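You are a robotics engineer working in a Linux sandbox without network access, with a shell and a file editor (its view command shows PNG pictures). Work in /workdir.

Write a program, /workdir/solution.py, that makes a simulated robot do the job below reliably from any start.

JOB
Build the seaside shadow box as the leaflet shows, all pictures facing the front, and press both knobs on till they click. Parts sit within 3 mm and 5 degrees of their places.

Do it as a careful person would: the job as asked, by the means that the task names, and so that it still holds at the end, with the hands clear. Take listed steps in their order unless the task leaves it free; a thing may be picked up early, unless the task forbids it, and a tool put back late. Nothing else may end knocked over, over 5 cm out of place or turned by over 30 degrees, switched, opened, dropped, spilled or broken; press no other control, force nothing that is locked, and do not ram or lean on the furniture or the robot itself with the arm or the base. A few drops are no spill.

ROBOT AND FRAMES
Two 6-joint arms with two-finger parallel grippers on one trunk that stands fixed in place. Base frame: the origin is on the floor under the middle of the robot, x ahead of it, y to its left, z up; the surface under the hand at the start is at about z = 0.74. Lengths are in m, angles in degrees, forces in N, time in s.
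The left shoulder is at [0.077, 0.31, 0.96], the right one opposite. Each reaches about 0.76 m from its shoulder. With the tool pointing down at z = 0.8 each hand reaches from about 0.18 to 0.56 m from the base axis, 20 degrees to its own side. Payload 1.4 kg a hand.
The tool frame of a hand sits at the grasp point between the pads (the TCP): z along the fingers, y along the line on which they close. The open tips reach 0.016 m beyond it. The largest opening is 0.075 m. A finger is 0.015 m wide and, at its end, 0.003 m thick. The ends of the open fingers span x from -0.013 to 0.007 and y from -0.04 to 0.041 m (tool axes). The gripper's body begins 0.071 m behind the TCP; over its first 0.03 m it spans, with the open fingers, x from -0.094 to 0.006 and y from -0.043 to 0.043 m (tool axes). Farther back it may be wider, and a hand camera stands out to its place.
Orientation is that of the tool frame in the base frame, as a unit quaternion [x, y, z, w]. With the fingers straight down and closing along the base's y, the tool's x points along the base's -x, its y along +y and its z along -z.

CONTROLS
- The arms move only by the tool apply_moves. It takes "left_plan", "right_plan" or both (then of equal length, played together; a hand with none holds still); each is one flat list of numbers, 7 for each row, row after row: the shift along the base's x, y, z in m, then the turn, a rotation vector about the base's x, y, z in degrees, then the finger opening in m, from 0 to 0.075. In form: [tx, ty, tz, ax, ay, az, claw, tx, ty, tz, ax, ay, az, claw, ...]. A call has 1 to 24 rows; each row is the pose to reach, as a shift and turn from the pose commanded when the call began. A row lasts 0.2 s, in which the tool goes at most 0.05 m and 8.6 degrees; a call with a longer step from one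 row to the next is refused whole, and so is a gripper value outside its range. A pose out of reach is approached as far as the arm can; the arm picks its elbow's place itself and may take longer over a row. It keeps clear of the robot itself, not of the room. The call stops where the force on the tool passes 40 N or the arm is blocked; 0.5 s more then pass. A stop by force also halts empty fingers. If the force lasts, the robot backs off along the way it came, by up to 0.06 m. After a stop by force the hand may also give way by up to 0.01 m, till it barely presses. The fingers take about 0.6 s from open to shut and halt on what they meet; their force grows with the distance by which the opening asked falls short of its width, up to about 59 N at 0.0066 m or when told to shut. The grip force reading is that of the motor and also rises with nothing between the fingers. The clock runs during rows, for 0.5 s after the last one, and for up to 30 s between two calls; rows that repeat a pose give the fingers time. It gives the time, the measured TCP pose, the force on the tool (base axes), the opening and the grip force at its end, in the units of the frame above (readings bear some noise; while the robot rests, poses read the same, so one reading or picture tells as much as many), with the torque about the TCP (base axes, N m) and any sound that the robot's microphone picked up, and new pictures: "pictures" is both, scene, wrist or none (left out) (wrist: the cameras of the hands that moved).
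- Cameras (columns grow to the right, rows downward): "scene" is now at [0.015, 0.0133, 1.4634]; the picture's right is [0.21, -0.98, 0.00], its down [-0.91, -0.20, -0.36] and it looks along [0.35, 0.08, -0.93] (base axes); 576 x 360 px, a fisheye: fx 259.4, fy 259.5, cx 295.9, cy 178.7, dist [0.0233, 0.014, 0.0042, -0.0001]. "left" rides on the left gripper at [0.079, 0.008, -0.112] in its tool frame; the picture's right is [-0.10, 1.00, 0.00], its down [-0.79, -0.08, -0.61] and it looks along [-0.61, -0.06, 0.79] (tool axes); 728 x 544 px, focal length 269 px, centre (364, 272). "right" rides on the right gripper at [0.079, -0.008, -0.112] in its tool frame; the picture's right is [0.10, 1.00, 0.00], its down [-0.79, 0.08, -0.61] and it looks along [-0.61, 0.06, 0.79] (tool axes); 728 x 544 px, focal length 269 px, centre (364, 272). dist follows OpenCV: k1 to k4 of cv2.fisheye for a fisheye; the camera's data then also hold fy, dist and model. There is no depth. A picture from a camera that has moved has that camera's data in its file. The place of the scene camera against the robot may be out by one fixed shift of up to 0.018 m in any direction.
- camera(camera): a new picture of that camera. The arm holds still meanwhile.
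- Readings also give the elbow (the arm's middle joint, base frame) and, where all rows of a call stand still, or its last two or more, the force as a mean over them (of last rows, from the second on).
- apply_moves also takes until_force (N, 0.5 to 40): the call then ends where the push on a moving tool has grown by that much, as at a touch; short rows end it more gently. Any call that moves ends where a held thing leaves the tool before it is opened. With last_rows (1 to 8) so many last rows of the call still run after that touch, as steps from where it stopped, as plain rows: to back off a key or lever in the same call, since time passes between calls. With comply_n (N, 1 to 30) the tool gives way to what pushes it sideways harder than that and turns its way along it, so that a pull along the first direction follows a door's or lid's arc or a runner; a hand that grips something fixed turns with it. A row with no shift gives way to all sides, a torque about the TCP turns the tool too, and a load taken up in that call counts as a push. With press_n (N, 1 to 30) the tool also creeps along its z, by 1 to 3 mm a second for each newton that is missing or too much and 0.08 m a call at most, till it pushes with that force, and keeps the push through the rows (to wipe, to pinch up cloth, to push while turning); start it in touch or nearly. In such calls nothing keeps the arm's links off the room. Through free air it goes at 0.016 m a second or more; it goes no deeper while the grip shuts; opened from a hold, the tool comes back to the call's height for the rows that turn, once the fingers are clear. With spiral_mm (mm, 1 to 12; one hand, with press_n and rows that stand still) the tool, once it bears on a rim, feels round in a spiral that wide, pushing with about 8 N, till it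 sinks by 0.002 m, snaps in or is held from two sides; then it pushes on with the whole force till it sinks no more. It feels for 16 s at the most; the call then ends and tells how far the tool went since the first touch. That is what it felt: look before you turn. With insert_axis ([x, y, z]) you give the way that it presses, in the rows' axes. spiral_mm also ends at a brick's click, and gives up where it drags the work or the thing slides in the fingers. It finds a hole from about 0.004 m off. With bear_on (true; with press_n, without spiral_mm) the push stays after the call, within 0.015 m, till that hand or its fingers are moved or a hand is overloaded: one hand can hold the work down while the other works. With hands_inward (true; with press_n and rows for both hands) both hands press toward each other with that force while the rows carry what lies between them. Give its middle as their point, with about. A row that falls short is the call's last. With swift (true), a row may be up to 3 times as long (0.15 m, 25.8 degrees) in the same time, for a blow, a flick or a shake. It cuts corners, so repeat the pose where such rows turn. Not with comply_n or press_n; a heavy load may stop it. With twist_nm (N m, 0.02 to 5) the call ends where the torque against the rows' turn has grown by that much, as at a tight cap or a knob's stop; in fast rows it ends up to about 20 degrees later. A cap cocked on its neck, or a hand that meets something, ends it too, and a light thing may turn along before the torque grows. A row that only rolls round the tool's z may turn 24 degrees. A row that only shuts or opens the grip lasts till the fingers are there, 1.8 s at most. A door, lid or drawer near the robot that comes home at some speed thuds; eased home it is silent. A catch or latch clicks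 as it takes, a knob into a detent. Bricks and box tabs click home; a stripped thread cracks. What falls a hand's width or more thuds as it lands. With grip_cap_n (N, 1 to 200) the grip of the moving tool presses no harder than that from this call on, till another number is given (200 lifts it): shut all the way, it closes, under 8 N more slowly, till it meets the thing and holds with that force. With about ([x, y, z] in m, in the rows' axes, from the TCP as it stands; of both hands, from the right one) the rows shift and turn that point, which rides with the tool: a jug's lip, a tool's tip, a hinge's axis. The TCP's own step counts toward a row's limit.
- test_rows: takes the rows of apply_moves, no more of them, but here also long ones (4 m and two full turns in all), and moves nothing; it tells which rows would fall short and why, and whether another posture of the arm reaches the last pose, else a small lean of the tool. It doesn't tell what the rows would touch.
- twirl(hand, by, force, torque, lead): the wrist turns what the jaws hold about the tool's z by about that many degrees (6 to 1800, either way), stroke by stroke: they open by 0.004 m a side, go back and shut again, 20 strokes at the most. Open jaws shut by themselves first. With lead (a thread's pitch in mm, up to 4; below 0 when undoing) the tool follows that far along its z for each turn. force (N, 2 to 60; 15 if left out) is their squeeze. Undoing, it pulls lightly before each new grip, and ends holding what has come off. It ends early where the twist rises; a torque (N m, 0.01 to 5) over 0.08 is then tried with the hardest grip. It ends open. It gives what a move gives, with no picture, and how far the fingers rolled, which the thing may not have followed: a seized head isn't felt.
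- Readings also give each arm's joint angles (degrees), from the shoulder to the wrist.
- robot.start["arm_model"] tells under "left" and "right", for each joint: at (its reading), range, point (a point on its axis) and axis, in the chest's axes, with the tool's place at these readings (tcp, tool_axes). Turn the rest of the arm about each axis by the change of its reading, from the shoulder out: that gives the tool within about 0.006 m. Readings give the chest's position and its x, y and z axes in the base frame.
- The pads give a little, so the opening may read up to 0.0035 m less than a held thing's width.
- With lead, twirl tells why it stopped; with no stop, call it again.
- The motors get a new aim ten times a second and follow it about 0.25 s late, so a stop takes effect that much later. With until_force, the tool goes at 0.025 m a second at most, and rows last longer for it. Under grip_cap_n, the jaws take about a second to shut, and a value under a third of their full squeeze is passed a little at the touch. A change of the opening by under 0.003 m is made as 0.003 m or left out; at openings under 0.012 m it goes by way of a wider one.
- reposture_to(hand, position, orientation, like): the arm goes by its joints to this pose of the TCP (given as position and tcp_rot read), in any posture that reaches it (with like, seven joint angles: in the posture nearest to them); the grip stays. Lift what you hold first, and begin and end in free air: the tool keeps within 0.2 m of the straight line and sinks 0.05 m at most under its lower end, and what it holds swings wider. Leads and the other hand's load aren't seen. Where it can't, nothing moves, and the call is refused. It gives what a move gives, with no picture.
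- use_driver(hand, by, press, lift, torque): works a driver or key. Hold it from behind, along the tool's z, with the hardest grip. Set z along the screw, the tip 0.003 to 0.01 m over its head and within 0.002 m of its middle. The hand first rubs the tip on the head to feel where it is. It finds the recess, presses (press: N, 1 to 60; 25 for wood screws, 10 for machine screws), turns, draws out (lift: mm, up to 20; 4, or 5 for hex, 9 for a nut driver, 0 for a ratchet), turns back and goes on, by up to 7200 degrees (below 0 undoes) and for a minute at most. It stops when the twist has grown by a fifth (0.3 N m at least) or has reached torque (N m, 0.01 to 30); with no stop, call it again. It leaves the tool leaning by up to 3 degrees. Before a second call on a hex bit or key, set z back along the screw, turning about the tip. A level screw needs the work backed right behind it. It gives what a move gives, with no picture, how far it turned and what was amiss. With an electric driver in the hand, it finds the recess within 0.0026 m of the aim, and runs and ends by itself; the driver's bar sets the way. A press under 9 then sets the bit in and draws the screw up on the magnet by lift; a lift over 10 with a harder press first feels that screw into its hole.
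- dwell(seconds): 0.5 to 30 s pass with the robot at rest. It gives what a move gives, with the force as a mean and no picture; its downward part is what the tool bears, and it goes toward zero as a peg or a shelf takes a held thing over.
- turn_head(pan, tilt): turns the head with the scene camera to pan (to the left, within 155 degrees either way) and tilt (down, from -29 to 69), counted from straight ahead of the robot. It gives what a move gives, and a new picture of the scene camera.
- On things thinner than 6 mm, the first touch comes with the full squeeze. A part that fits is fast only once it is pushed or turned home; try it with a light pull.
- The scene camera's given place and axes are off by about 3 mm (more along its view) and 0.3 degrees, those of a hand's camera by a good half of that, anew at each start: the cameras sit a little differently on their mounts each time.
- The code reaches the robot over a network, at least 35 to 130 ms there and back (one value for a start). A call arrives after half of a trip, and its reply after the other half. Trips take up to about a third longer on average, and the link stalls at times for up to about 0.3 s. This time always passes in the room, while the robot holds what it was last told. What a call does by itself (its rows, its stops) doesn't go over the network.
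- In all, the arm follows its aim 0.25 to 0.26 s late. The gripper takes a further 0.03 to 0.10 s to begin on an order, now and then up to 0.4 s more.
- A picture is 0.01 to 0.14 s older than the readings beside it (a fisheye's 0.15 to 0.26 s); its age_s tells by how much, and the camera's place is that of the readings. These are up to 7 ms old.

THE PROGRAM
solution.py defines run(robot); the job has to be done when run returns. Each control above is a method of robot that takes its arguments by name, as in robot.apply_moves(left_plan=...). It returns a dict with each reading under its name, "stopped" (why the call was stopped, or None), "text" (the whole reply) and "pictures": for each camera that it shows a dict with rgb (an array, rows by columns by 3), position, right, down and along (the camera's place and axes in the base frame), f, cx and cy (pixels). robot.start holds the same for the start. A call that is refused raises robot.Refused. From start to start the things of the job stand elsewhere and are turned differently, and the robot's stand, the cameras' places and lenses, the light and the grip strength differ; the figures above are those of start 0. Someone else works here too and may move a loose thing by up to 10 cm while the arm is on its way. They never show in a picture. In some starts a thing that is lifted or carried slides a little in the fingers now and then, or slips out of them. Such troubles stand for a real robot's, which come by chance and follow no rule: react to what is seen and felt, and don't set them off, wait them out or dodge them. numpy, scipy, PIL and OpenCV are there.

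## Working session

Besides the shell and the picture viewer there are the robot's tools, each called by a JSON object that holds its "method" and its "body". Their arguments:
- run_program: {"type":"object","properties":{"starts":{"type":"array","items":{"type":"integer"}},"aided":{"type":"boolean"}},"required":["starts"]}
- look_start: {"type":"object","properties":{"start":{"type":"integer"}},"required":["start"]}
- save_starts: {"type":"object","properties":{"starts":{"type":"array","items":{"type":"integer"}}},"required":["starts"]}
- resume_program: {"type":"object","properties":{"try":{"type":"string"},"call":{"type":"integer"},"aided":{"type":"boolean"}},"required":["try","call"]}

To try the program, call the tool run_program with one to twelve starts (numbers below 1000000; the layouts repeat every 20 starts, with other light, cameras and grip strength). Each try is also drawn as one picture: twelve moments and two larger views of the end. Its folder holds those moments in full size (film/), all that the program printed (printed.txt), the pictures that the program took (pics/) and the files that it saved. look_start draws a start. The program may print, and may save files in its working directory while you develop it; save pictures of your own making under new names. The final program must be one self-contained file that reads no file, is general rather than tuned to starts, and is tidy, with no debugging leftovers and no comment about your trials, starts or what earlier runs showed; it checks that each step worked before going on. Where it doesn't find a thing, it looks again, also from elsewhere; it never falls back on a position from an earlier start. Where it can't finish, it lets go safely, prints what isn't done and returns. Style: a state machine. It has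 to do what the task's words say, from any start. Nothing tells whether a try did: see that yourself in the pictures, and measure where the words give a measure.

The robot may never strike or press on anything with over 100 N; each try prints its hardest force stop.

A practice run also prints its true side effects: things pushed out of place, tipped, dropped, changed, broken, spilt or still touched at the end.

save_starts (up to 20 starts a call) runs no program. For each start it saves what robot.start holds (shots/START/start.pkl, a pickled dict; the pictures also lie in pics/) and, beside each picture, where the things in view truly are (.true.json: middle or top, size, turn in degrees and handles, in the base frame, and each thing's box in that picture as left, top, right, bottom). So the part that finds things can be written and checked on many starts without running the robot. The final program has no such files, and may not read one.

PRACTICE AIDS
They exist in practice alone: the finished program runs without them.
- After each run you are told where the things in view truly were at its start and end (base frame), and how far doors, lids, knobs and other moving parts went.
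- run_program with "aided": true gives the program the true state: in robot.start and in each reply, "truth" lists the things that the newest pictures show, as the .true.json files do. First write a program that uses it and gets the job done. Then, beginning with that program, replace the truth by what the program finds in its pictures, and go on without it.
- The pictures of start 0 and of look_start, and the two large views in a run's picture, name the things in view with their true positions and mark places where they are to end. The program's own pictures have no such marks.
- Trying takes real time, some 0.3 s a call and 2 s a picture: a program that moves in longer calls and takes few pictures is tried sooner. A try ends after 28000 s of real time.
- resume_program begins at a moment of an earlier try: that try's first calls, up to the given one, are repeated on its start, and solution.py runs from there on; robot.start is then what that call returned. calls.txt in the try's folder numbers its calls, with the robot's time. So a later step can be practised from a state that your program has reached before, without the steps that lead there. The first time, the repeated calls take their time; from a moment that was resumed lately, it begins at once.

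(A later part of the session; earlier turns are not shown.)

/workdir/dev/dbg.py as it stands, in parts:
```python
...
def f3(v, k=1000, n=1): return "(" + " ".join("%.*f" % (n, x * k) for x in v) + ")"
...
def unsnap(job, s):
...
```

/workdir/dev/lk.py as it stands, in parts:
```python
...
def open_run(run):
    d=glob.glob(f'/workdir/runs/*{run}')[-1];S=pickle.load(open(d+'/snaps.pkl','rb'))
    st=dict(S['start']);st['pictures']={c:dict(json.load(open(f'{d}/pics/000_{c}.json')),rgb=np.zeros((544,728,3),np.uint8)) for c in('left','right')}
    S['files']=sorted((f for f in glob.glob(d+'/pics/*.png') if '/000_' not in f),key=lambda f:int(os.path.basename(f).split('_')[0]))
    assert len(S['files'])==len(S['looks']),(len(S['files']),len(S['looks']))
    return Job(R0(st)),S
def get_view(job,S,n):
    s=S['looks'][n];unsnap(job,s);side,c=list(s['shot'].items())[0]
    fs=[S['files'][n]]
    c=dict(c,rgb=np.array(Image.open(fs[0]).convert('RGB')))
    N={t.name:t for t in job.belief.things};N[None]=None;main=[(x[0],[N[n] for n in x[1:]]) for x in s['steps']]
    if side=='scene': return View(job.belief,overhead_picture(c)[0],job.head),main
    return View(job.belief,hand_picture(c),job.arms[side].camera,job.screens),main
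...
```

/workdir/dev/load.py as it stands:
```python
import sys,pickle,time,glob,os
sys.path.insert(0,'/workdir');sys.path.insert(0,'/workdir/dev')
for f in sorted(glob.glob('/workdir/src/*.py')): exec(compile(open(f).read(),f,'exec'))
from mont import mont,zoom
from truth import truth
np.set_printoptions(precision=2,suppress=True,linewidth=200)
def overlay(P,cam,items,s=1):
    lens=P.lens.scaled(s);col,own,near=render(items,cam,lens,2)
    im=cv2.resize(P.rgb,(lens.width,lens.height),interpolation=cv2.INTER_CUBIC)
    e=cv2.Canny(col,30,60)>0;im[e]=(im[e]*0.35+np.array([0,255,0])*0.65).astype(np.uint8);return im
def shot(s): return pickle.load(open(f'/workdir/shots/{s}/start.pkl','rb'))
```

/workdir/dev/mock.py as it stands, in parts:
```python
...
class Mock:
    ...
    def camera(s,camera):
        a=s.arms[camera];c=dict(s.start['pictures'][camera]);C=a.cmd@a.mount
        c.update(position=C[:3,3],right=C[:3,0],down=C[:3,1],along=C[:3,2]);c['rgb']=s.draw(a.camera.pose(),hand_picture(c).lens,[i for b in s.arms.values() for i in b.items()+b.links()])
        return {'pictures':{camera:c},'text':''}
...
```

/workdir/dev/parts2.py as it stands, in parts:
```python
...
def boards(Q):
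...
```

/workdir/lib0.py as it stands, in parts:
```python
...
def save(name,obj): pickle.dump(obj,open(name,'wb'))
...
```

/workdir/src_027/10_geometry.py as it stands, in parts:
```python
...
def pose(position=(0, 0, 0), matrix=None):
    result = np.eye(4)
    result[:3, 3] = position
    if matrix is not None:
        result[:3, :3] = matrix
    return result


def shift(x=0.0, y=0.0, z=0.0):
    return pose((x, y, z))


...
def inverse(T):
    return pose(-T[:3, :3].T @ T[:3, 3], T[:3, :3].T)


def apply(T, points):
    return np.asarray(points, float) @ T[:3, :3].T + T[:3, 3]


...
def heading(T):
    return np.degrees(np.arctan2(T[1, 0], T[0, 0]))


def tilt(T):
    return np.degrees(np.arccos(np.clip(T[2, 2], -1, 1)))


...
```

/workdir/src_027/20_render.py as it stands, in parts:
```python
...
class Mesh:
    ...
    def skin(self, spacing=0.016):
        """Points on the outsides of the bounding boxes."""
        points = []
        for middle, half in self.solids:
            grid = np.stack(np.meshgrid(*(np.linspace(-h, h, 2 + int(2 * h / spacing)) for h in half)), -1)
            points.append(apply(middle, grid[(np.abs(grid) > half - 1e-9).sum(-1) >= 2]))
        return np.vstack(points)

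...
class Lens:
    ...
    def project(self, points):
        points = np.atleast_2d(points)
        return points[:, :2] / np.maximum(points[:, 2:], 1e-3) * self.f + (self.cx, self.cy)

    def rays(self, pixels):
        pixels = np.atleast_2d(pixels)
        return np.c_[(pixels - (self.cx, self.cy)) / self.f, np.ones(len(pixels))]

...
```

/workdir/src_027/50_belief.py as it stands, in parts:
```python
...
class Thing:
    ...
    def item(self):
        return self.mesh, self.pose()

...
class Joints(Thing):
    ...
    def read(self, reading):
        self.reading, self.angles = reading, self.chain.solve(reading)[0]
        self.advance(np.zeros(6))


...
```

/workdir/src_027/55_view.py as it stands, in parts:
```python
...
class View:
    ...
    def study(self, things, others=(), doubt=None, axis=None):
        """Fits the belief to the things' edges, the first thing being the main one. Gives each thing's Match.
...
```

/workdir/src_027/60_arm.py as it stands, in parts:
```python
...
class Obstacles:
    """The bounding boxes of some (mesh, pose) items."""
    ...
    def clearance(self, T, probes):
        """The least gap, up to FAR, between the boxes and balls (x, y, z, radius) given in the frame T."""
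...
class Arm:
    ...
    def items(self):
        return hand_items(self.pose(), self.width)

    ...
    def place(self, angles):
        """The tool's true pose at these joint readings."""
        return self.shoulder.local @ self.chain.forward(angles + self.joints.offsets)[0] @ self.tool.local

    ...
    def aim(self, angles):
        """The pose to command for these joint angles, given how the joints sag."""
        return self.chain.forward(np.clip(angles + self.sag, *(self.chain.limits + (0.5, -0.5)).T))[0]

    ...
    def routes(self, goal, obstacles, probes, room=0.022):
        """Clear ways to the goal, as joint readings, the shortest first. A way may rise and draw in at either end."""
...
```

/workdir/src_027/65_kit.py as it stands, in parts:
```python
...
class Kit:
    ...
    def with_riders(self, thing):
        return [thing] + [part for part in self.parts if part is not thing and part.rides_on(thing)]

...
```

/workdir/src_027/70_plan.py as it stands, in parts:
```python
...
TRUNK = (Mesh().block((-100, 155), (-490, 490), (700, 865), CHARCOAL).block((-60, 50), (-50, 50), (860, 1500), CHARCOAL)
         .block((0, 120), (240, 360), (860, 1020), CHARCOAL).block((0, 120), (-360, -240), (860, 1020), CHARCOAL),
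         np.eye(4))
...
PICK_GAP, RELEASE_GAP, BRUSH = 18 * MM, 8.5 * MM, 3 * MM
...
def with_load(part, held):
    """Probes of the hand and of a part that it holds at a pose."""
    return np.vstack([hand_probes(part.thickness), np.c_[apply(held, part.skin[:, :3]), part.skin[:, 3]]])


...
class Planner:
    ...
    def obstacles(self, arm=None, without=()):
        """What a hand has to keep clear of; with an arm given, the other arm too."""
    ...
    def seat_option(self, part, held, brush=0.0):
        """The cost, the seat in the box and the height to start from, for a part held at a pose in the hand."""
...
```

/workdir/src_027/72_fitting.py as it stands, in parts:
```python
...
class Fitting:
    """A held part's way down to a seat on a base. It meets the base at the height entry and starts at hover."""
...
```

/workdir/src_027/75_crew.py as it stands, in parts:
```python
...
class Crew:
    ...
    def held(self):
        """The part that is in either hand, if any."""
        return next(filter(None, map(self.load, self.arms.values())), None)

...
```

```bash
cd /workdir && for r in runs/02[467]_start*; do echo $r; awk '/STATE carry top frame/{f=1} f&&/reach right/{print; exit}' $r/log.txt | cut -c10-150;  awk '/STATE carry top frame/{f=1} f&&/spot top frame/{print; exit}' $r/log.txt | cut -c10-150; done
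```

```text
runs/024_start11
runs/024_start12
   reach right (0.370 -0.011 0.905) (0.5 1.1 0.5)(0.1 -0.0 -0.0) q (42 30 82 53 87 -8) off (0.1 -0.2 0.4 -0.8 0.3 -1.5) w13.3
     spot top frame 500:0.85 d7.8 (0.2 0.1 0.3)(0.3 0.2 -0.1) err(1 3 -1) y0.0 t1/0 => (-1.3 -2.3 32.0)(-0.2 0.4 -0.4)
runs/024_start13
   reach right (0.305 0.055 0.905) (0.4 -1.9 0.3)(-0.5 -0.4 0.0) q (55 34 76 60 81 -36) off (0.1 0.2 0.3 -2.0 0.4 2.2) w13.2
     spot top frame 500:0.79 d7.7 (0.6 -0.0 -0.3)(0.0 0.0 -0.0) err(2 2 -1) y-0.4 t1/1 => (-1.1 2.2 31.4)(0.1 0.9 -0.3)
runs/024_start14
   reach right (0.362 -0.058 0.906) (-0.0 -0.3 1.7)(0.1 0.1 -0.1) q (41 34 77 66 90 -12) off (0.1 -0.3 0.3 3.3 -0.3 0.9) w13.2
     spot top frame 500:0.78 d7.1 (0.4 0.0 -2.5)(0.1 0.5 -0.0) err(2 3 -1) y0.4 t1/1 => (0.2 1.2 28.2)(0.5 0.5 0.1)
runs/024_start16
runs/024_start17
runs/024_start18
runs/024_start9
   reach right (0.388 -0.011 0.905) (-0.7 0.8 1.7)(0.4 -0.5 -0.2) q (43 50 50 78 90 -4) off (-0.2 -0.0 0.1 2.7 0.7 2.2) w13.2
     spot top frame 500:0.85 d7.0 (-0.2 -0.0 0.1)(-0.3 0.2 -0.1) err(6 -2 -1) y-0.6 t1/1 => (0.2 -1.6 30.2)(-1.0 0.6 -0.0)
runs/026_start19
   reach right (0.403 0.039 0.906) (2.1 0.6 1.1)(0.4 -0.7 0.2) q (44 51 49 69 85 -17) off (0.2 -0.1 0.2 -2.8 1.0 1.4) w13.2
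     spot top frame 500:0.86 d7.4 (0.4 -0.0 0.3)(-0.2 0.1 -0.0) err(0 -4 -1) y0.0 t1/1 => (-2.5 -2.3 30.4)(-0.8 1.0 -0.3)
runs/026_start21
   reach right (0.399 -0.053 0.904) (1.7 -2.0 2.8)(0.3 -0.2 0.1) q (34 40 67 69 89 37) off (0.7 0.0 -0.0 3.4 1.4 -2.5) w13.2
     spot top frame 500:0.91 d6.7 (0.3 -0.1 -0.4)(-0.4 0.1 -0.1) err(4 -3 -2) y0.6 t1/1 => (-0.8 0.5 29.3)(-0.9 -0.1 -0.0)
runs/026_start29
   reach right (0.380 -0.012 0.904) (1.3 -1.8 0.4)(-0.1 -0.1 -0.2) q (45 47 55 75 89 -10) off (-0.2 -0.0 -0.1 3.0 0.6 2.0) w13.2
     spot top frame 500:0.89 d6.9 (0.0 0.1 -0.1)(0.1 0.1 0.0) err(2 -4 -2) y0.3 t0/0 => (-0.8 1.2 30.7)(-0.1 0.2 -0.0)
runs/026_start31
   reach right (0.387 -0.028 0.905) (0.0 1.6 4.2)(-0.0 -0.1 0.1) q (40 45 60 72 90 4) off (-0.1 -0.1 0.3 3.5 -0.5 -1.1) w13.3
     spot top frame 500:0.93 d6.9 (-0.4 0.0 -1.9)(0.0 -0.4 -0.1) err(-2 1 -1) y-0.4 t1/0 => (-0.7 -3.2 24.9)(-0.3 -0.4 -0.3)
runs/026_start33
   reach right (0.324 0.052 0.907) (0.6 0.1 0.3)(-0.0 0.0 0.1) q (53 36 72 59 84 -24) off (0.1 -0.1 0.5 -1.8 0.2 2.0) w13.2
     spot top frame 500:0.83 d7.2 (-1.1 -0.1 0.2)(-0.2 0.1 0.0) err(-0 -1 -1) y0.3 t0/0 => (0.6 0.4 31.3)(0.1 -0.3 -0.2)
runs/026_start36
   reach right (0.186 -0.480 0.990) (0.7 0.9 0.7)(0.4 0.6 0.1) q (-54 -0 103 79 89 3) off (0.1 0.1 0.1 -2.8 1.1 -1.8) w12.0
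     spot top frame 500:0.83 d3.8 (0.1 0.6 1.2)(-0.3 0.4 0.1) err(-1 2 -0) y0.2 t0/0 => (313.0 -28.8 -88.0)(-0.2 -0.0 -0.8)
runs/026_start37
   reach right (0.358 -0.057 0.906) (-1.6 -1.8 2.7)(-0.7 0.8 -0.0) q (42 36 75 70 90 -22) off (-0.3 0.0 -0.2 -1.1 -0.6 3.7) w13.0
     spot top frame 500:0.81 d7.0 (0.5 -0.1 -6.1)(-0.3 -1.2 0.1) err(6 0 -1) y0.1 t2/2 => (2.1 1.1 24.0)(0.0 -1.6 0.1)
runs/026_start38
   reach right (0.344 -0.015 0.904) (1.1 -0.1 0.7)(-0.1 -0.1 -0.3) q (44 45 61 80 90 -1) off (0.2 -0.3 0.3 -4.9 0.5 -0.4) w13.3
     spot top frame 500:0.87 d7.0 (0.1 0.0 -3.9)(0.2 -0.9 -0.0) err(4 3 -1) y0.5 t1/1 => (-1.0 -0.9 27.6)(0.1 -0.7 0.1)
runs/027_start40
   reach right (0.336 -0.060 0.903) (1.1 -0.9 -0.3)(0.3 -0.1 -0.1) q (40 36 75 73 90 2) off (0.2 -0.2 -0.1 -3.3 0.1 1.2) w13.3
     spot top frame 500:0.88 d7.2 (0.7 0.0 -0.3)(0.0 0.2 -0.1) err(1 -7 -2) y0.1 t1/1 => (0.9 -0.4 31.6)(-0.5 0.0 -0.0)
runs/027_start42
   reach right (0.318 -0.076 0.904) (0.0 0.9 -0.1)(-0.2 -0.1 0.3) q (37 25 91 64 87 31) off (0.8 -0.1 0.3 -0.1 2.4 -1.4) w13.3
     spot top frame 500:0.89 d6.7 (-0.0 0.0 -0.0)(0.1 0.2 -0.0) err(4 -4 -2) y0.4 t0/0 => (0.7 -2.9 33.0)(-0.3 0.1 -0.5)
runs/027_start43
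   reach right (0.319 -0.062 0.905) (0.9 -0.8 -0.7)(0.5 -0.3 0.0) q (40 23 93 59 88 41) off (0.2 -0.0 0.7 5.0 1.7 0.2) w13.4
     spot top frame 500:0.87 d7.0 (4.4 0.2 -1.5)(1.0 -11.3 -0.0) err(0 1 -1) y0.1 t11/11 => (3.8 -0.3 31.5)(0.0 -11.2 0.3)
runs/027_start44
   reach right (0.358 0.080 0.904) (0.2 -1.2 1.0)(-0.2 -0.2 -0.1) q (54 47 55 63 84 -28) off (0.2 -0.0 0.2 2.7 -0.2 2.0) w13.3
     spot top frame 500:0.69 d8.2 (0.1 0.1 -0.2)(0.4 0.1 0.1) err(1 -2 -1) y-0.1 t1/1 => (-0.8 0.8 31.0)(0.1 0.8 -0.0)
runs/027_start45
   reach right (0.186 -0.480 0.990) (1.3 0.4 1.0)(0.2 -0.1 -0.1) q (-55 -2 105 78 89 1) off (0.3 -0.0 0.1 -0.8 1.2 -0.8) w11.8
     spot top frame 500:0.92 d3.8 (1.2 1.7 -3.5)(0.4 -0.1 0.4) err(3 -6 -1) y0.1 t7/8 => (-246.7 -179.3 -95.3)(3.3 -8.4 -120.8)
runs/027_start46
   reach right (0.390 -0.086 0.903) (-0.3 0.7 1.1)(-0.2 0.3 -0.1) q (29 34 77 66 88 31) off (0.5 -0.1 -0.4 3.4 2.1 -0.8) w12.9
     spot top frame 500:0.87 d6.9 (0.6 0.0 -4.9)(0.2 -1.1 -0.0) err(-1 3 -1) y0.3 t2/2 => (2.4 -2.2 27.5)(0.1 -1.6 -0.1)
runs/027_start47
   reach right (0.319 -0.018 0.904) (13.0 5.4 -6.2)(0.7 -2.8 -0.3) q (45 39 70 78 90 7) off (-0.1 -0.3 0.2 -2.7 0.4 -0.4) w13.1
     spot top frame 500:0.85 d6.9 (6.8 -0.0 -1.3)(-0.2 -20.1 0.0) err(-3 -1 -1) y-0.2 t20/19 => (-0.3 -8.7 41.5)(-2.8 -19.4 0.9)
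runs/027_start49
   reach right (0.379 -0.005 0.905) (0.7 -0.3 2.2)(0.1 -0.0 0.3) q (44 48 53 76 89 -10) off (-0.1 -0.1 -0.1 3.1 0.6 2.1) w13.3
     spot top frame 500:0.86 d6.7 (0.2 -0.0 0.9)(-0.0 0.1 -0.0) err(-1 2 -1) y0.0 t1/1 => (-0.5 -0.6 30.3)(-0.5 0.1 -0.5)
runs/027_start50
   reach right (0.356 -0.062 0.905) (1.6 -0.3 2.3)(0.2 -0.9 -0.1) q (45 14 107 39 110 45) off (0.5 -0.6 1.2 -1.1 0.6 -1.9) w13.2
     spot top frame 500:0.81 d11.7 (-0.0 0.1 -0.1)(0.0 0.2 0.2) err(6 -6 -1) y0.5 t1/1 => (-2.3 -0.1 30.2)(-0.8 0.8 0.4)
runs/027_start55
   reach right (0.395 -0.011 0.903) (0.8 -0.1 2.2)(-0.3 -0.1 0.1) q (44 51 49 76 89 -16) off (0.2 -0.2 0.1 4.1 1.1 -0.3) w13.3
     spot top frame 500:0.83 d7.1 (-0.4 0.0 -0.2)(0.2 0.3 0.0) err(1 -5 -2) y-0.1 t0/0 => (-0.2 -0.2 30.0)(0.2 0.3 0.2)
runs/027_start58
   reach right (0.376 -0.017 0.905) (2.7 1.7 -0.5)(0.3 0.0 -0.1) q (37 47 57 82 90 42) off (0.1 -0.2 0.4 -5.1 0.4 -0.1) w13.3
     spot top frame 500:0.83 d7.2 (0.1 0.1 0.1)(0.3 0.1 -0.0) err(3 1 -2) y-0.1 t1/1 => (-2.0 -4.6 33.1)(-0.5 -0.0 0.2)
runs/027_start59
   reach right (0.366 0.029 0.905) (-0.3 1.6 -0.3)(0.2 -0.0 0.1) q (46 42 64 66 79 -44) off (0.4 -0.3 0.2 -3.0 1.1 1.5) w13.1
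     spot top frame 500:0.76 d8.1 (0.2 0.0 -0.1)(-0.1 0.2 -0.0) err(-0 -3 -1) y-0.5 t1/1 => (-0.9 -2.8 31.9)(-0.3 0.7 -0.4)
```

```bash
cd /workdir && cat > /tmp/rt.py <<'EOF'
import sys
exec(open('/workdir/dev/lk.py').read().split("if __name__")[0])
run=sys.argv[1]
job,S=open_run(run)
sts=[s for s in S['states'] if s['state']=='carry']
for s in sts:
    unsnap(job,s)
    if job.held() is job.kit.lid: break
print('call',s['call'])
part=job.held();arm=job.arms['right']
_,seat,hover=job.plan.seat_option(part,part.local,BRUSH)
f=Fitting(arm,part,job.kit.box,seat,part.entry,hover)
goal=shift(z=0.004)@f.aim(hover)
probes=with_load(part,part.local)
path=next(arm.routes(goal,job.plan.obstacles(arm,[part]),probes))
lidp=np.c_[apply(part.local,part.skin[:,:3]),part.skin[:,3]]
print('box',job.kit.box.pose()[:3,3],heading(job.kit.box.pose()))
for a in [arm.joints.angles]+path:
    T=arm.place(a)
    cl={n:Obstacles(it).clearance(T,lidp)*1000 for n,it in dict(box=[t.item() for t in job.kit.with_riders(job.kit.box)],trunk=[TRUNK],board=[job.kit.boards['right'].item()]).items()}
    print(f3(T[:3,3],1,3),'h%.0f t%.0f'%(heading(T@part.local),tilt(T@part.local)),f3(a,1,0),{k:round(v) for k,v in cl.items()})
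EOF
python3 /tmp/rt.py 027_start47; python3 /tmp/rt.py 027_start43; grep -n "^ *56[0-3]\b" runs/027_start47/calls.txt | cut -c1-300
```

```text
call 560
box [ 0.32 -0.02  0.74] 38.46908380378209
(0.238 -0.276 0.790) h-8 t1 (5 11 142 30 90 13) {'box': 40, 'trunk': -13, 'board': 16}
(0.238 -0.276 0.804) h-8 t1 (5 8 141 34 90 13) {'box': 40, 'trunk': -13, 'board': 28}
(0.238 -0.276 0.818) h-8 t1 (5 6 139 38 90 13) {'box': 40, 'trunk': -13, 'board': 40}
(0.238 -0.276 0.831) h-8 t1 (5 3 138 42 90 13) {'box': 40, 'trunk': -13, 'board': 40}
(0.238 -0.276 0.845) h-8 t1 (5 1 136 45 90 13) {'box': 40, 'trunk': -13, 'board': 40}
(0.238 -0.276 0.859) h-8 t1 (5 -0 135 49 90 13) {'box': 40, 'trunk': -13, 'board': 40}
(0.238 -0.276 0.872) h-8 t1 (5 -2 133 52 90 13) {'box': 40, 'trunk': -13, 'board': 40}
(0.238 -0.276 0.886) h-8 t1 (5 -3 130 56 90 13) {'box': 40, 'trunk': -7, 'board': 40}
(0.238 -0.276 0.900) h-8 t1 (5 -5 128 59 90 13) {'box': 40, 'trunk': 7, 'board': 40}
(0.238 -0.276 0.913) h-8 t1 (5 -6 126 63 90 13) {'box': 40, 'trunk': 21, 'board': 40}
(0.238 -0.276 0.927) h-8 t1 (5 -6 123 66 90 13) {'box': 40, 'trunk': 22, 'board': 40}
(0.238 -0.276 0.940) h-8 t1 (5 -7 121 69 90 13) {'box': 40, 'trunk': 22, 'board': 40}
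(0.238 -0.276 0.940) h-8 t1 (5 -7 121 69 90 13) {'box': 40, 'trunk': 22, 'board': 40}
(0.251 -0.265 0.943) h-5 t1 (8 -4 117 70 90 12) {'box': 40, 'trunk': 38, 'board': 40}
(0.264 -0.252 0.946) h-1 t0 (10 -0 113 70 90 12) {'box': 40, 'trunk': 40, 'board': 40}
(0.277 -0.238 0.947) h2 t0 (13 3 110 70 90 12) {'box': 40, 'trunk': 40, 'board': 40}
(0.288 -0.222 0.947) h5 t0 (16 6 106 71 90 11) {'box': 40, 'trunk': 40, 'board': 40}
(0.298 -0.206 0.946) h9 t0 (19 10 102 71 90 11) {'box': 40, 'trunk': 40, 'board': 40}
(0.307 -0.188 0.945) h12 t0 (22 13 99 72 90 11) {'box': 40, 'trunk': 40, 'board': 40}
(0.314 -0.169 0.943) h15 t0 (25 16 95 72 90 10) {'box': 40, 'trunk': 40, 'board': 40}
(0.320 -0.149 0.940) h19 t0 (28 19 92 72 90 10) {'box': 40, 'trunk': 40, 'board': 40}
(0.325 -0.128 0.936) h22 t0 (31 23 88 73 90 9) {'box': 40, 'trunk': 40, 'board': 40}
(0.327 -0.106 0.931) h25 t0 (34 26 84 73 90 9) {'box': 40, 'trunk': 40, 'board': 40}
(0.328 -0.085 0.925) h29 t0 (37 29 81 73 90 9) {'box': 40, 'trunk': 40, 'board': 40}
(0.327 -0.062 0.919) h32 t0 (40 33 77 74 90 8) {'box': 34, 'trunk': 40, 'board': 40}
(0.324 -0.040 0.912) h35 t0 (43 36 73 74 90 8) {'box': 26, 'trunk': 40, 'board': 40}
(0.319 -0.018 0.904) h38 t0 (45 39 70 74 90 7) {'box': 19, 'trunk': 40, 'board': 40}
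(0.319 -0.018 0.904) h38 t0 (45 39 70 74 90 7) {'box': 19, 'trunk': 40, 'board': 40}
(0.319 -0.018 0.904) h38 t0 (45 39 70 74 90 7) {'box': 19, 'trunk': 40, 'board': 40}
call 471
box [ 0.32 -0.06  0.74] -1.2273656402716728
(0.259 -0.401 0.800) h-23 t7 (-33 6 142 22 83 -11) {'box': 40, 'trunk': 1, 'board': 19}
(0.259 -0.401 0.814) h-23 t7 (-33 4 140 26 83 -11) {'box': 40, 'trunk': 1, 'board': 32}
(0.259 -0.401 0.827) h-23 t7 (-33 2 139 29 83 -11) {'box': 40, 'trunk': 1, 'board': 40}
(0.259 -0.401 0.841) h-23 t7 (-33 -0 137 33 83 -11) {'box': 40, 'trunk': 1, 'board': 40}
(0.259 -0.401 0.855) h-23 t7 (-33 -2 135 37 83 -11) {'box': 40, 'trunk': 1, 'board': 40}
(0.259 -0.401 0.868) h-23 t7 (-33 -4 133 41 83 -11) {'box': 40, 'trunk': 1, 'board': 40}
(0.259 -0.401 0.882) h-23 t7 (-33 -5 131 44 83 -11) {'box': 40, 'trunk': 1, 'board': 40}
(0.259 -0.401 0.895) h-23 t7 (-33 -7 129 48 83 -11) {'box': 40, 'trunk': 1, 'board': 40}
(0.259 -0.401 0.909) h-23 t7 (-33 -8 126 51 83 -11) {'box': 40, 'trunk': 4, 'board': 40}
(0.259 -0.401 0.923) h-23 t7 (-33 -8 124 54 83 -11) {'box': 40, 'trunk': 17, 'board': 40}
(0.259 -0.401 0.936) h-23 t7 (-33 -9 121 58 83 -11) {'box': 40, 'trunk': 31, 'board': 40}
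(0.259 -0.401 0.950) h-23 t7 (-33 -9 118 61 83 -11) {'box': 40, 'trunk': 40, 'board': 40}
(0.259 -0.401 0.950) h-23 t7 (-33 -9 118 61 83 -11) {'box': 40, 'trunk': 40, 'board': 40}
(0.272 -0.390 0.951) h-21 t7 (-29 -8 117 61 84 -8) {'box': 40, 'trunk': 40, 'board': 40}
(0.284 -0.378 0.952) h-20 t7 (-25 -6 115 61 84 -5) {'box': 40, 'trunk': 40, 'board': 40}
(0.296 -0.365 0.953) h-19 t6 (-21 -4 113 61 84 -2) {'box': 40, 'trunk': 40, 'board': 40}
(0.307 -0.350 0.953) h-18 t6 (-17 -2 112 62 85 1) {'box': 40, 'trunk': 40, 'board': 40}
(0.317 -0.335 0.954) h-17 t5 (-13 -1 110 62 85 4) {'box': 40, 'trunk': 40, 'board': 40}
(0.326 -0.318 0.954) h-15 t5 (-9 1 108 62 85 7) {'box': 40, 'trunk': 40, 'board': 40}
(0.334 -0.300 0.954) h-14 t5 (-5 3 107 62 85 9) {'box': 40, 'trunk': 40, 'board': 40}
(0.341 -0.281 0.953) h-13 t4 (-1 4 105 63 86 12) {'box': 40, 'trunk': 40, 'board': 40}
(0.346 -0.261 0.952) h-12 t4 (3 6 103 63 86 15) {'box': 40, 'trunk': 40, 'board': 40}
(0.350 -0.241 0.951) h-11 t3 (7 8 102 63 86 18) {'box': 40, 'trunk': 40, 'board': 40}
(0.352 -0.219 0.950) h-10 t3 (11 10 100 63 86 21) {'box': 40, 'trunk': 40, 'board': 40}
(0.353 -0.197 0.949) h-8 t2 (15 11 98 64 87 24) {'box': 40, 'trunk': 40, 'board': 40}
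(0.352 -0.175 0.947) h-7 t2 (19 13 97 64 87 26) {'box': 40, 'trunk': 40, 'board': 40}
(0.349 -0.152 0.945) h-6 t2 (23 15 95 64 87 29) {'box': 40, 'trunk': 40, 'board': 40}
(0.344 -0.130 0.943) h-5 t1 (27 16 93 64 87 32) {'box': 40, 'trunk': 40, 'board': 40}
(0.338 -0.107 0.940) h-4 t1 (31 18 92 65 88 35) {'box': 40, 'trunk': 40, 'board': 40}
(0.329 -0.084 0.938) h-2 t0 (35 20 90 65 88 38) {'box': 40, 'trunk': 40, 'board': 40}
(0.319 -0.062 0.935) h-1 t0 (39 22 88 65 88 41) {'box': 40, 'trunk': 40, 'board': 40}
(0.319 -0.062 0.935) h-1 t0 (39 22 88 65 88 41) {'box': 40, 'trunk': 40, 'board': 40}
(0.319 -0.062 0.925) h-1 t0 (39 22 90 63 88 41) {'box': 38, 'trunk': 40, 'board': 40}
(0.319 -0.062 0.915) h-1 t0 (39 22 92 61 88 41) {'box': 28, 'trunk': 40, 'board': 40}
(0.319 -0.062 0.905) h-1 t0 (39 23 94 59 88 41) {'box': 19, 'trunk': 40, 'board': 40}
560:560 1017.9 s apply_moves
561:561 1023.1 s apply_moves
562:562 1025.3 s apply_moves
563:563 1025.4 s camera
```

```bash
cd /workdir && ls runs/027_start47 runs/027_start47/film; python3 -c "
from PIL import Image
import glob
for f in sorted(glob.glob('runs/027_start47/film/*')): print(f, Image.open(f).size)"
```

```text
runs/027_start47:
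calls.txt
film
film.png
log.txt
pics
printed.txt
snaps.pkl
solution.py

runs/027_start47/film:
00_0s.png
01_31s.png
02_85s.png
03_131s.png
04_214s.png
05_306s.png
06_480s.png
07_662s.png
08_823s.png
09_962s.png
10_1145s.png
11_1310s.png
runs/027_start47/film/00_0s.png (640, 400)
runs/027_start47/film/01_31s.png (640, 400)
runs/027_start47/film/02_85s.png (640, 400)
runs/027_start47/film/03_131s.png (640, 400)
runs/027_start47/film/04_214s.png (640, 400)
runs/027_start47/film/05_306s.png (640, 400)
runs/027_start47/film/06_480s.png (640, 400)
runs/027_start47/film/07_662s.png (640, 400)
runs/027_start47/film/08_823s.png (640, 400)
runs/027_start47/film/09_962s.png (640, 400)
runs/027_start47/film/10_1145s.png (640, 400)
runs/027_start47/film/11_1310s.png (640, 400)
```

View /workdir/runs/027_start47/film.png

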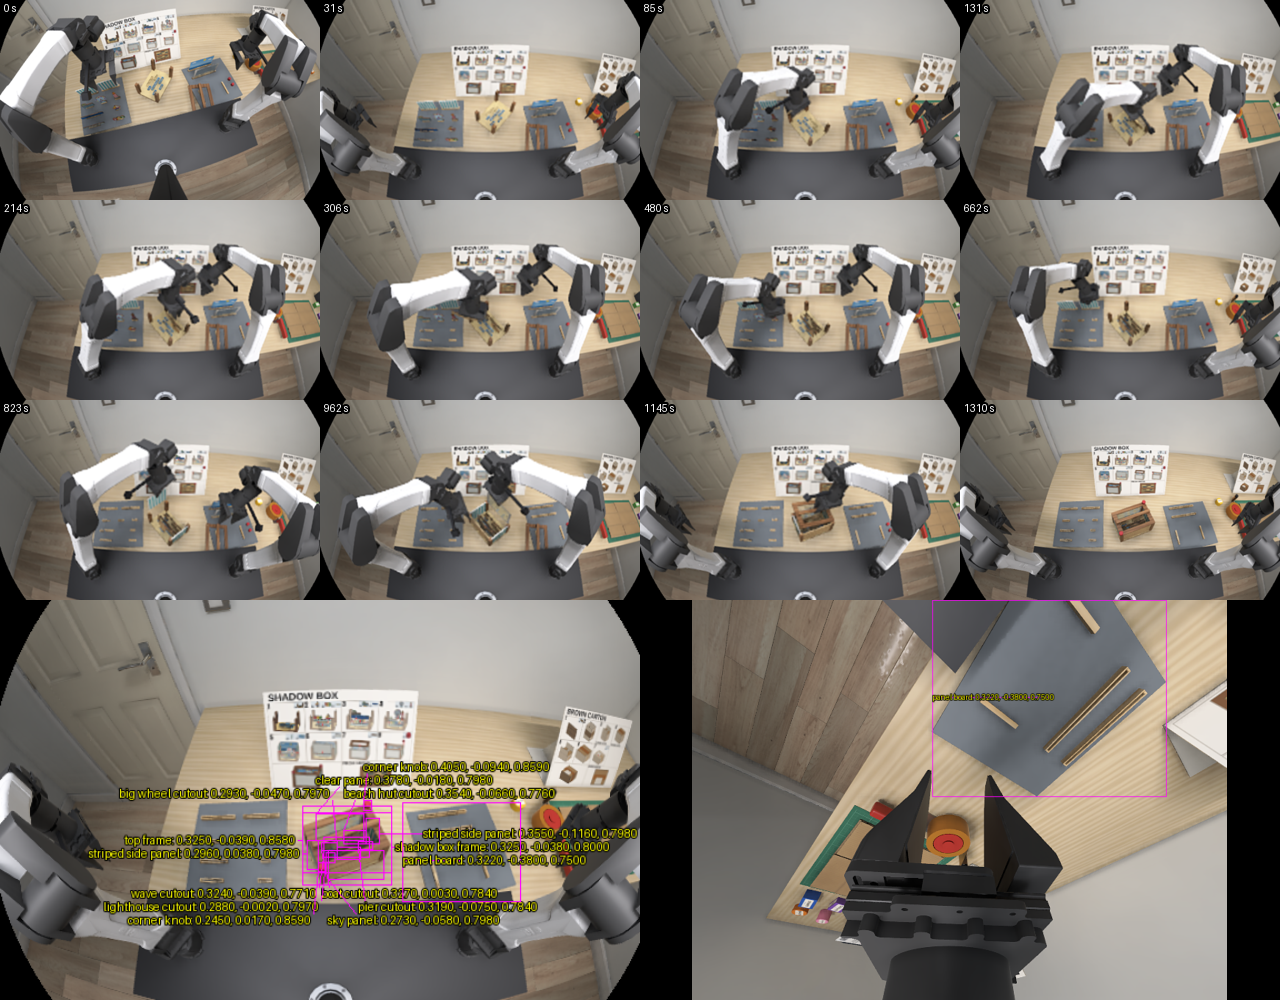

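```bash
cd /workdir && cat > /tmp/dk.py <<'EOF'
import sys
exec(open('/workdir/dev/lk.py').read().split("if __name__")[0])
best=[]
for run in ['027_start47','027_start43','027_start50','027_start59']:
    job,S=open_run(run)
    for n,s in enumerate(S['looks']):
        side,c=list(s['shot'].items())[0]
        if side=='scene': continue
        p=np.array(c['position']);a=np.array(c['along'])
        for y in (-0.1,0.1):
            d=np.array([0.15,y,0.85])-p
            best.append((d@a/np.linalg.norm(d)-abs(d[2])*2,run,n,p.round(2),a.round(2)))
best.sort(key=lambda x:-x[0])
for b in best[:8]: print(b)
rows=[]
for _,run,n,_,_ in [best[0],best[5]]:
    job,S=open_run(run)
    v,main=get_view(job,S,n);[getattr(job,f)(v,*a) for f,a in main]
    o=overlay(v.picture,v.camera.pose(),[TRUNK],1)
    rows.append(np.hstack([v.picture.rgb,o]))
Image.fromarray(np.vstack(rows)).save('/workdir/v/a.png')
EOF
python3 /tmp/dk.py
```

```text
(np.float64(0.7930398838172942), '027_start43', 11, array([0.3 , 0.36, 0.86]), array([-0.09, -0.81, -0.57]))
(np.float64(0.7866685281709449), '027_start50', 106, array([0.54, 0.41, 0.85]), array([-0.02, -0.99, -0.12]))
(np.float64(0.7750651518105832), '027_start43', 10, array([0.3 , 0.36, 0.88]), array([-0.09, -0.82, -0.57]))
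(np.float64(0.7702908970665817), '027_start50', 133, array([ 0.36, -0.47,  0.86]), array([ 0.19,  0.91, -0.36]))
(np.float64(0.7689808017924149), '027_start47', 10, array([0.24, 0.42, 0.87]), array([-0.06, -0.78, -0.62]))
(np.float64(0.7679449397352863), '027_start47', 10, array([0.24, 0.42, 0.87]), array([-0.06, -0.78, -0.62]))
(np.float64(0.7571537661598251), '027_start43', 44, array([0.36, 0.36, 0.87]), array([-0.07, -0.81, -0.58]))
(np.float64(0.7540734992505209), '027_start47', 9, array([0.24, 0.42, 0.89]), array([-0.06, -0.78, -0.62]))
```

View /workdir/v/a.png

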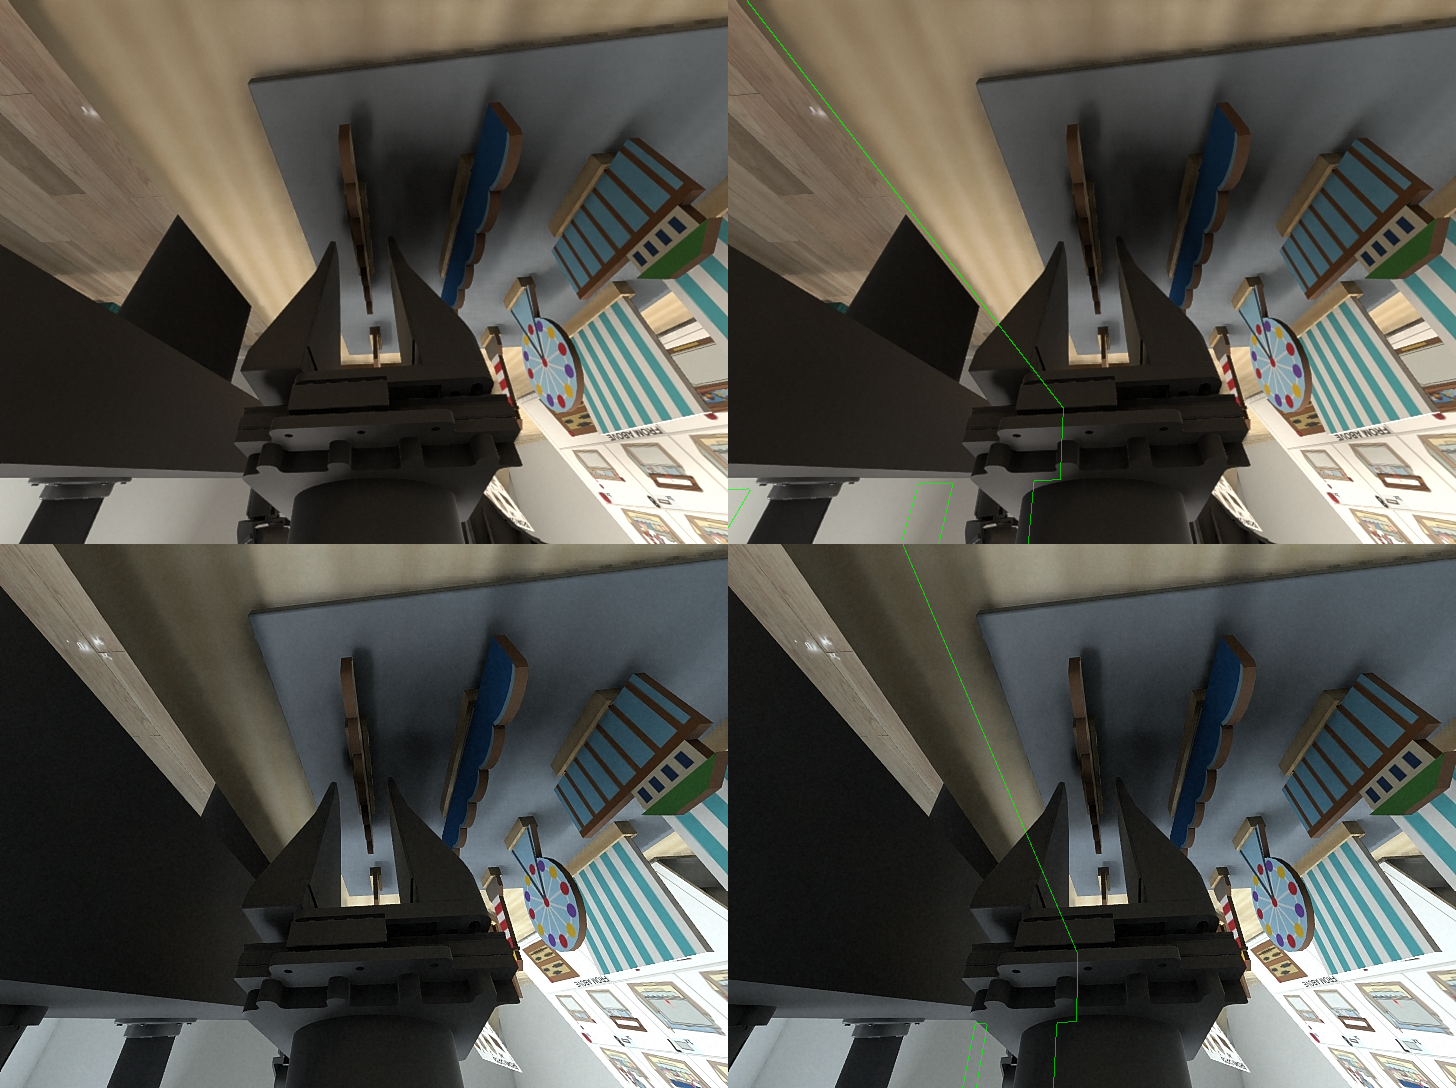

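```bash
cd /workdir && cat > /tmp/dk2.py <<'EOF'
import sys
exec(open('/workdir/dev/lk.py').read().split("if __name__")[0])
def lines(run,n,px):
    job,S=open_run(run)
    v,main=get_view(job,S,n);[getattr(job,f)(v,*a) for f,a in main]
    c=v.camera.pose(); r=v.picture.lens.rays(np.array(px,float))@c[:3,:3].T
    print(run,c[:3,3].round(3),'slope dz/dx',(r[:,2]/r[:,0]).round(3))
    return c[0,3],c[2,3],np.mean(r[:,2]/r[:,0])
for a,b in [([(0,252),(100,316),(230,398)],[(0,26),(100,146),(200,266)]),([(0,463),(120,468),(240,473)],[(0,436),(120,448),(240,462)]),([(0,476),(240,478)],[(60,470),(240,474)])]:
    x1,z1,s1=lines('027_start43',11,a);x2,z2,s2=lines('027_start47',10,b)
    x=(z2-z1+s1*x1-s2*x2)/(s1-s2);print('edge x,z',x,z1+s1*(x-x1), 'z at .15',z1+s1*(.15-x1),z2+s2*(.15-x2))
EOF
python3 /tmp/dk2.py
```

```text
027_start43 [0.3  0.36 0.86] slope dz/dx [0.49 0.48 0.43]
027_start47 [0.23 0.42 0.86] slope dz/dx [1.01 1.01 1.  ]
edge x,z 0.17617174218482443 0.8059849159456796 z at .15 0.7938007418185736 0.7795814646844311
027_start43 [0.3  0.36 0.86] slope dz/dx [0.05 0.04 0.04]
027_start47 [0.23 0.42 0.86] slope dz/dx [0.1  0.11 0.1 ]
edge x,z 0.16511805805259389 0.8579178402202025 z at .15 0.857251373008798 0.856345653516079
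027_start43 [0.3  0.36 0.86] slope dz/dx [0.02 0.01]
027_start47 [0.23 0.42 0.86] slope dz/dx [0.03 0.03]
edge x,z 0.08998976224540926 0.8602972375476492 z at .15 0.8613206741252905 0.8623152294336743
```

```bash
cd /workdir && cat > /tmp/dk3.py <<'EOF'
import sys
exec(open('/workdir/dev/lk.py').read().split("if __name__")[0])
rows=[]
for run,ns in [('027_start47',[10,145,149]),('027_start43',[11,127,1])]:
    job,S=open_run(run);row=[]
    for n in ns:
        v,main=get_view(job,S,n);[getattr(job,f)(v,*a) for f,a in main]
        if not main: job.study(v,job.kit.box)
        im=np.clip(255*(v.picture.rgb/255.)**0.6,0,255).astype(np.uint8).copy()
        for x,z,col in [(0.155,0.858,(0,255,0)),(0.175,0.858,(255,0,0)),(0.155,0.80,(0,255,255)),(0.175,0.80,(255,255,0))]:
            P=apply(inverse(v.camera.pose()),np.c_[np.full(200,x),np.linspace(-.5,.5,200),np.full(200,z)])
            P=P[P[:,2]>0.02]
            for u,w in v.picture.lens.project(P):
                if 0<=u<im.shape[1] and 0<=w<im.shape[0]: cv2.circle(im,(int(u),int(w)),1,col,-1)
        row.append(cv2.resize(im,(640,480)))
    rows.append(np.hstack(row))
Image.fromarray(np.vstack(rows)).save('/workdir/v/a.png')
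EOF
python3 /tmp/dk3.py
```

```text
(no output)
```

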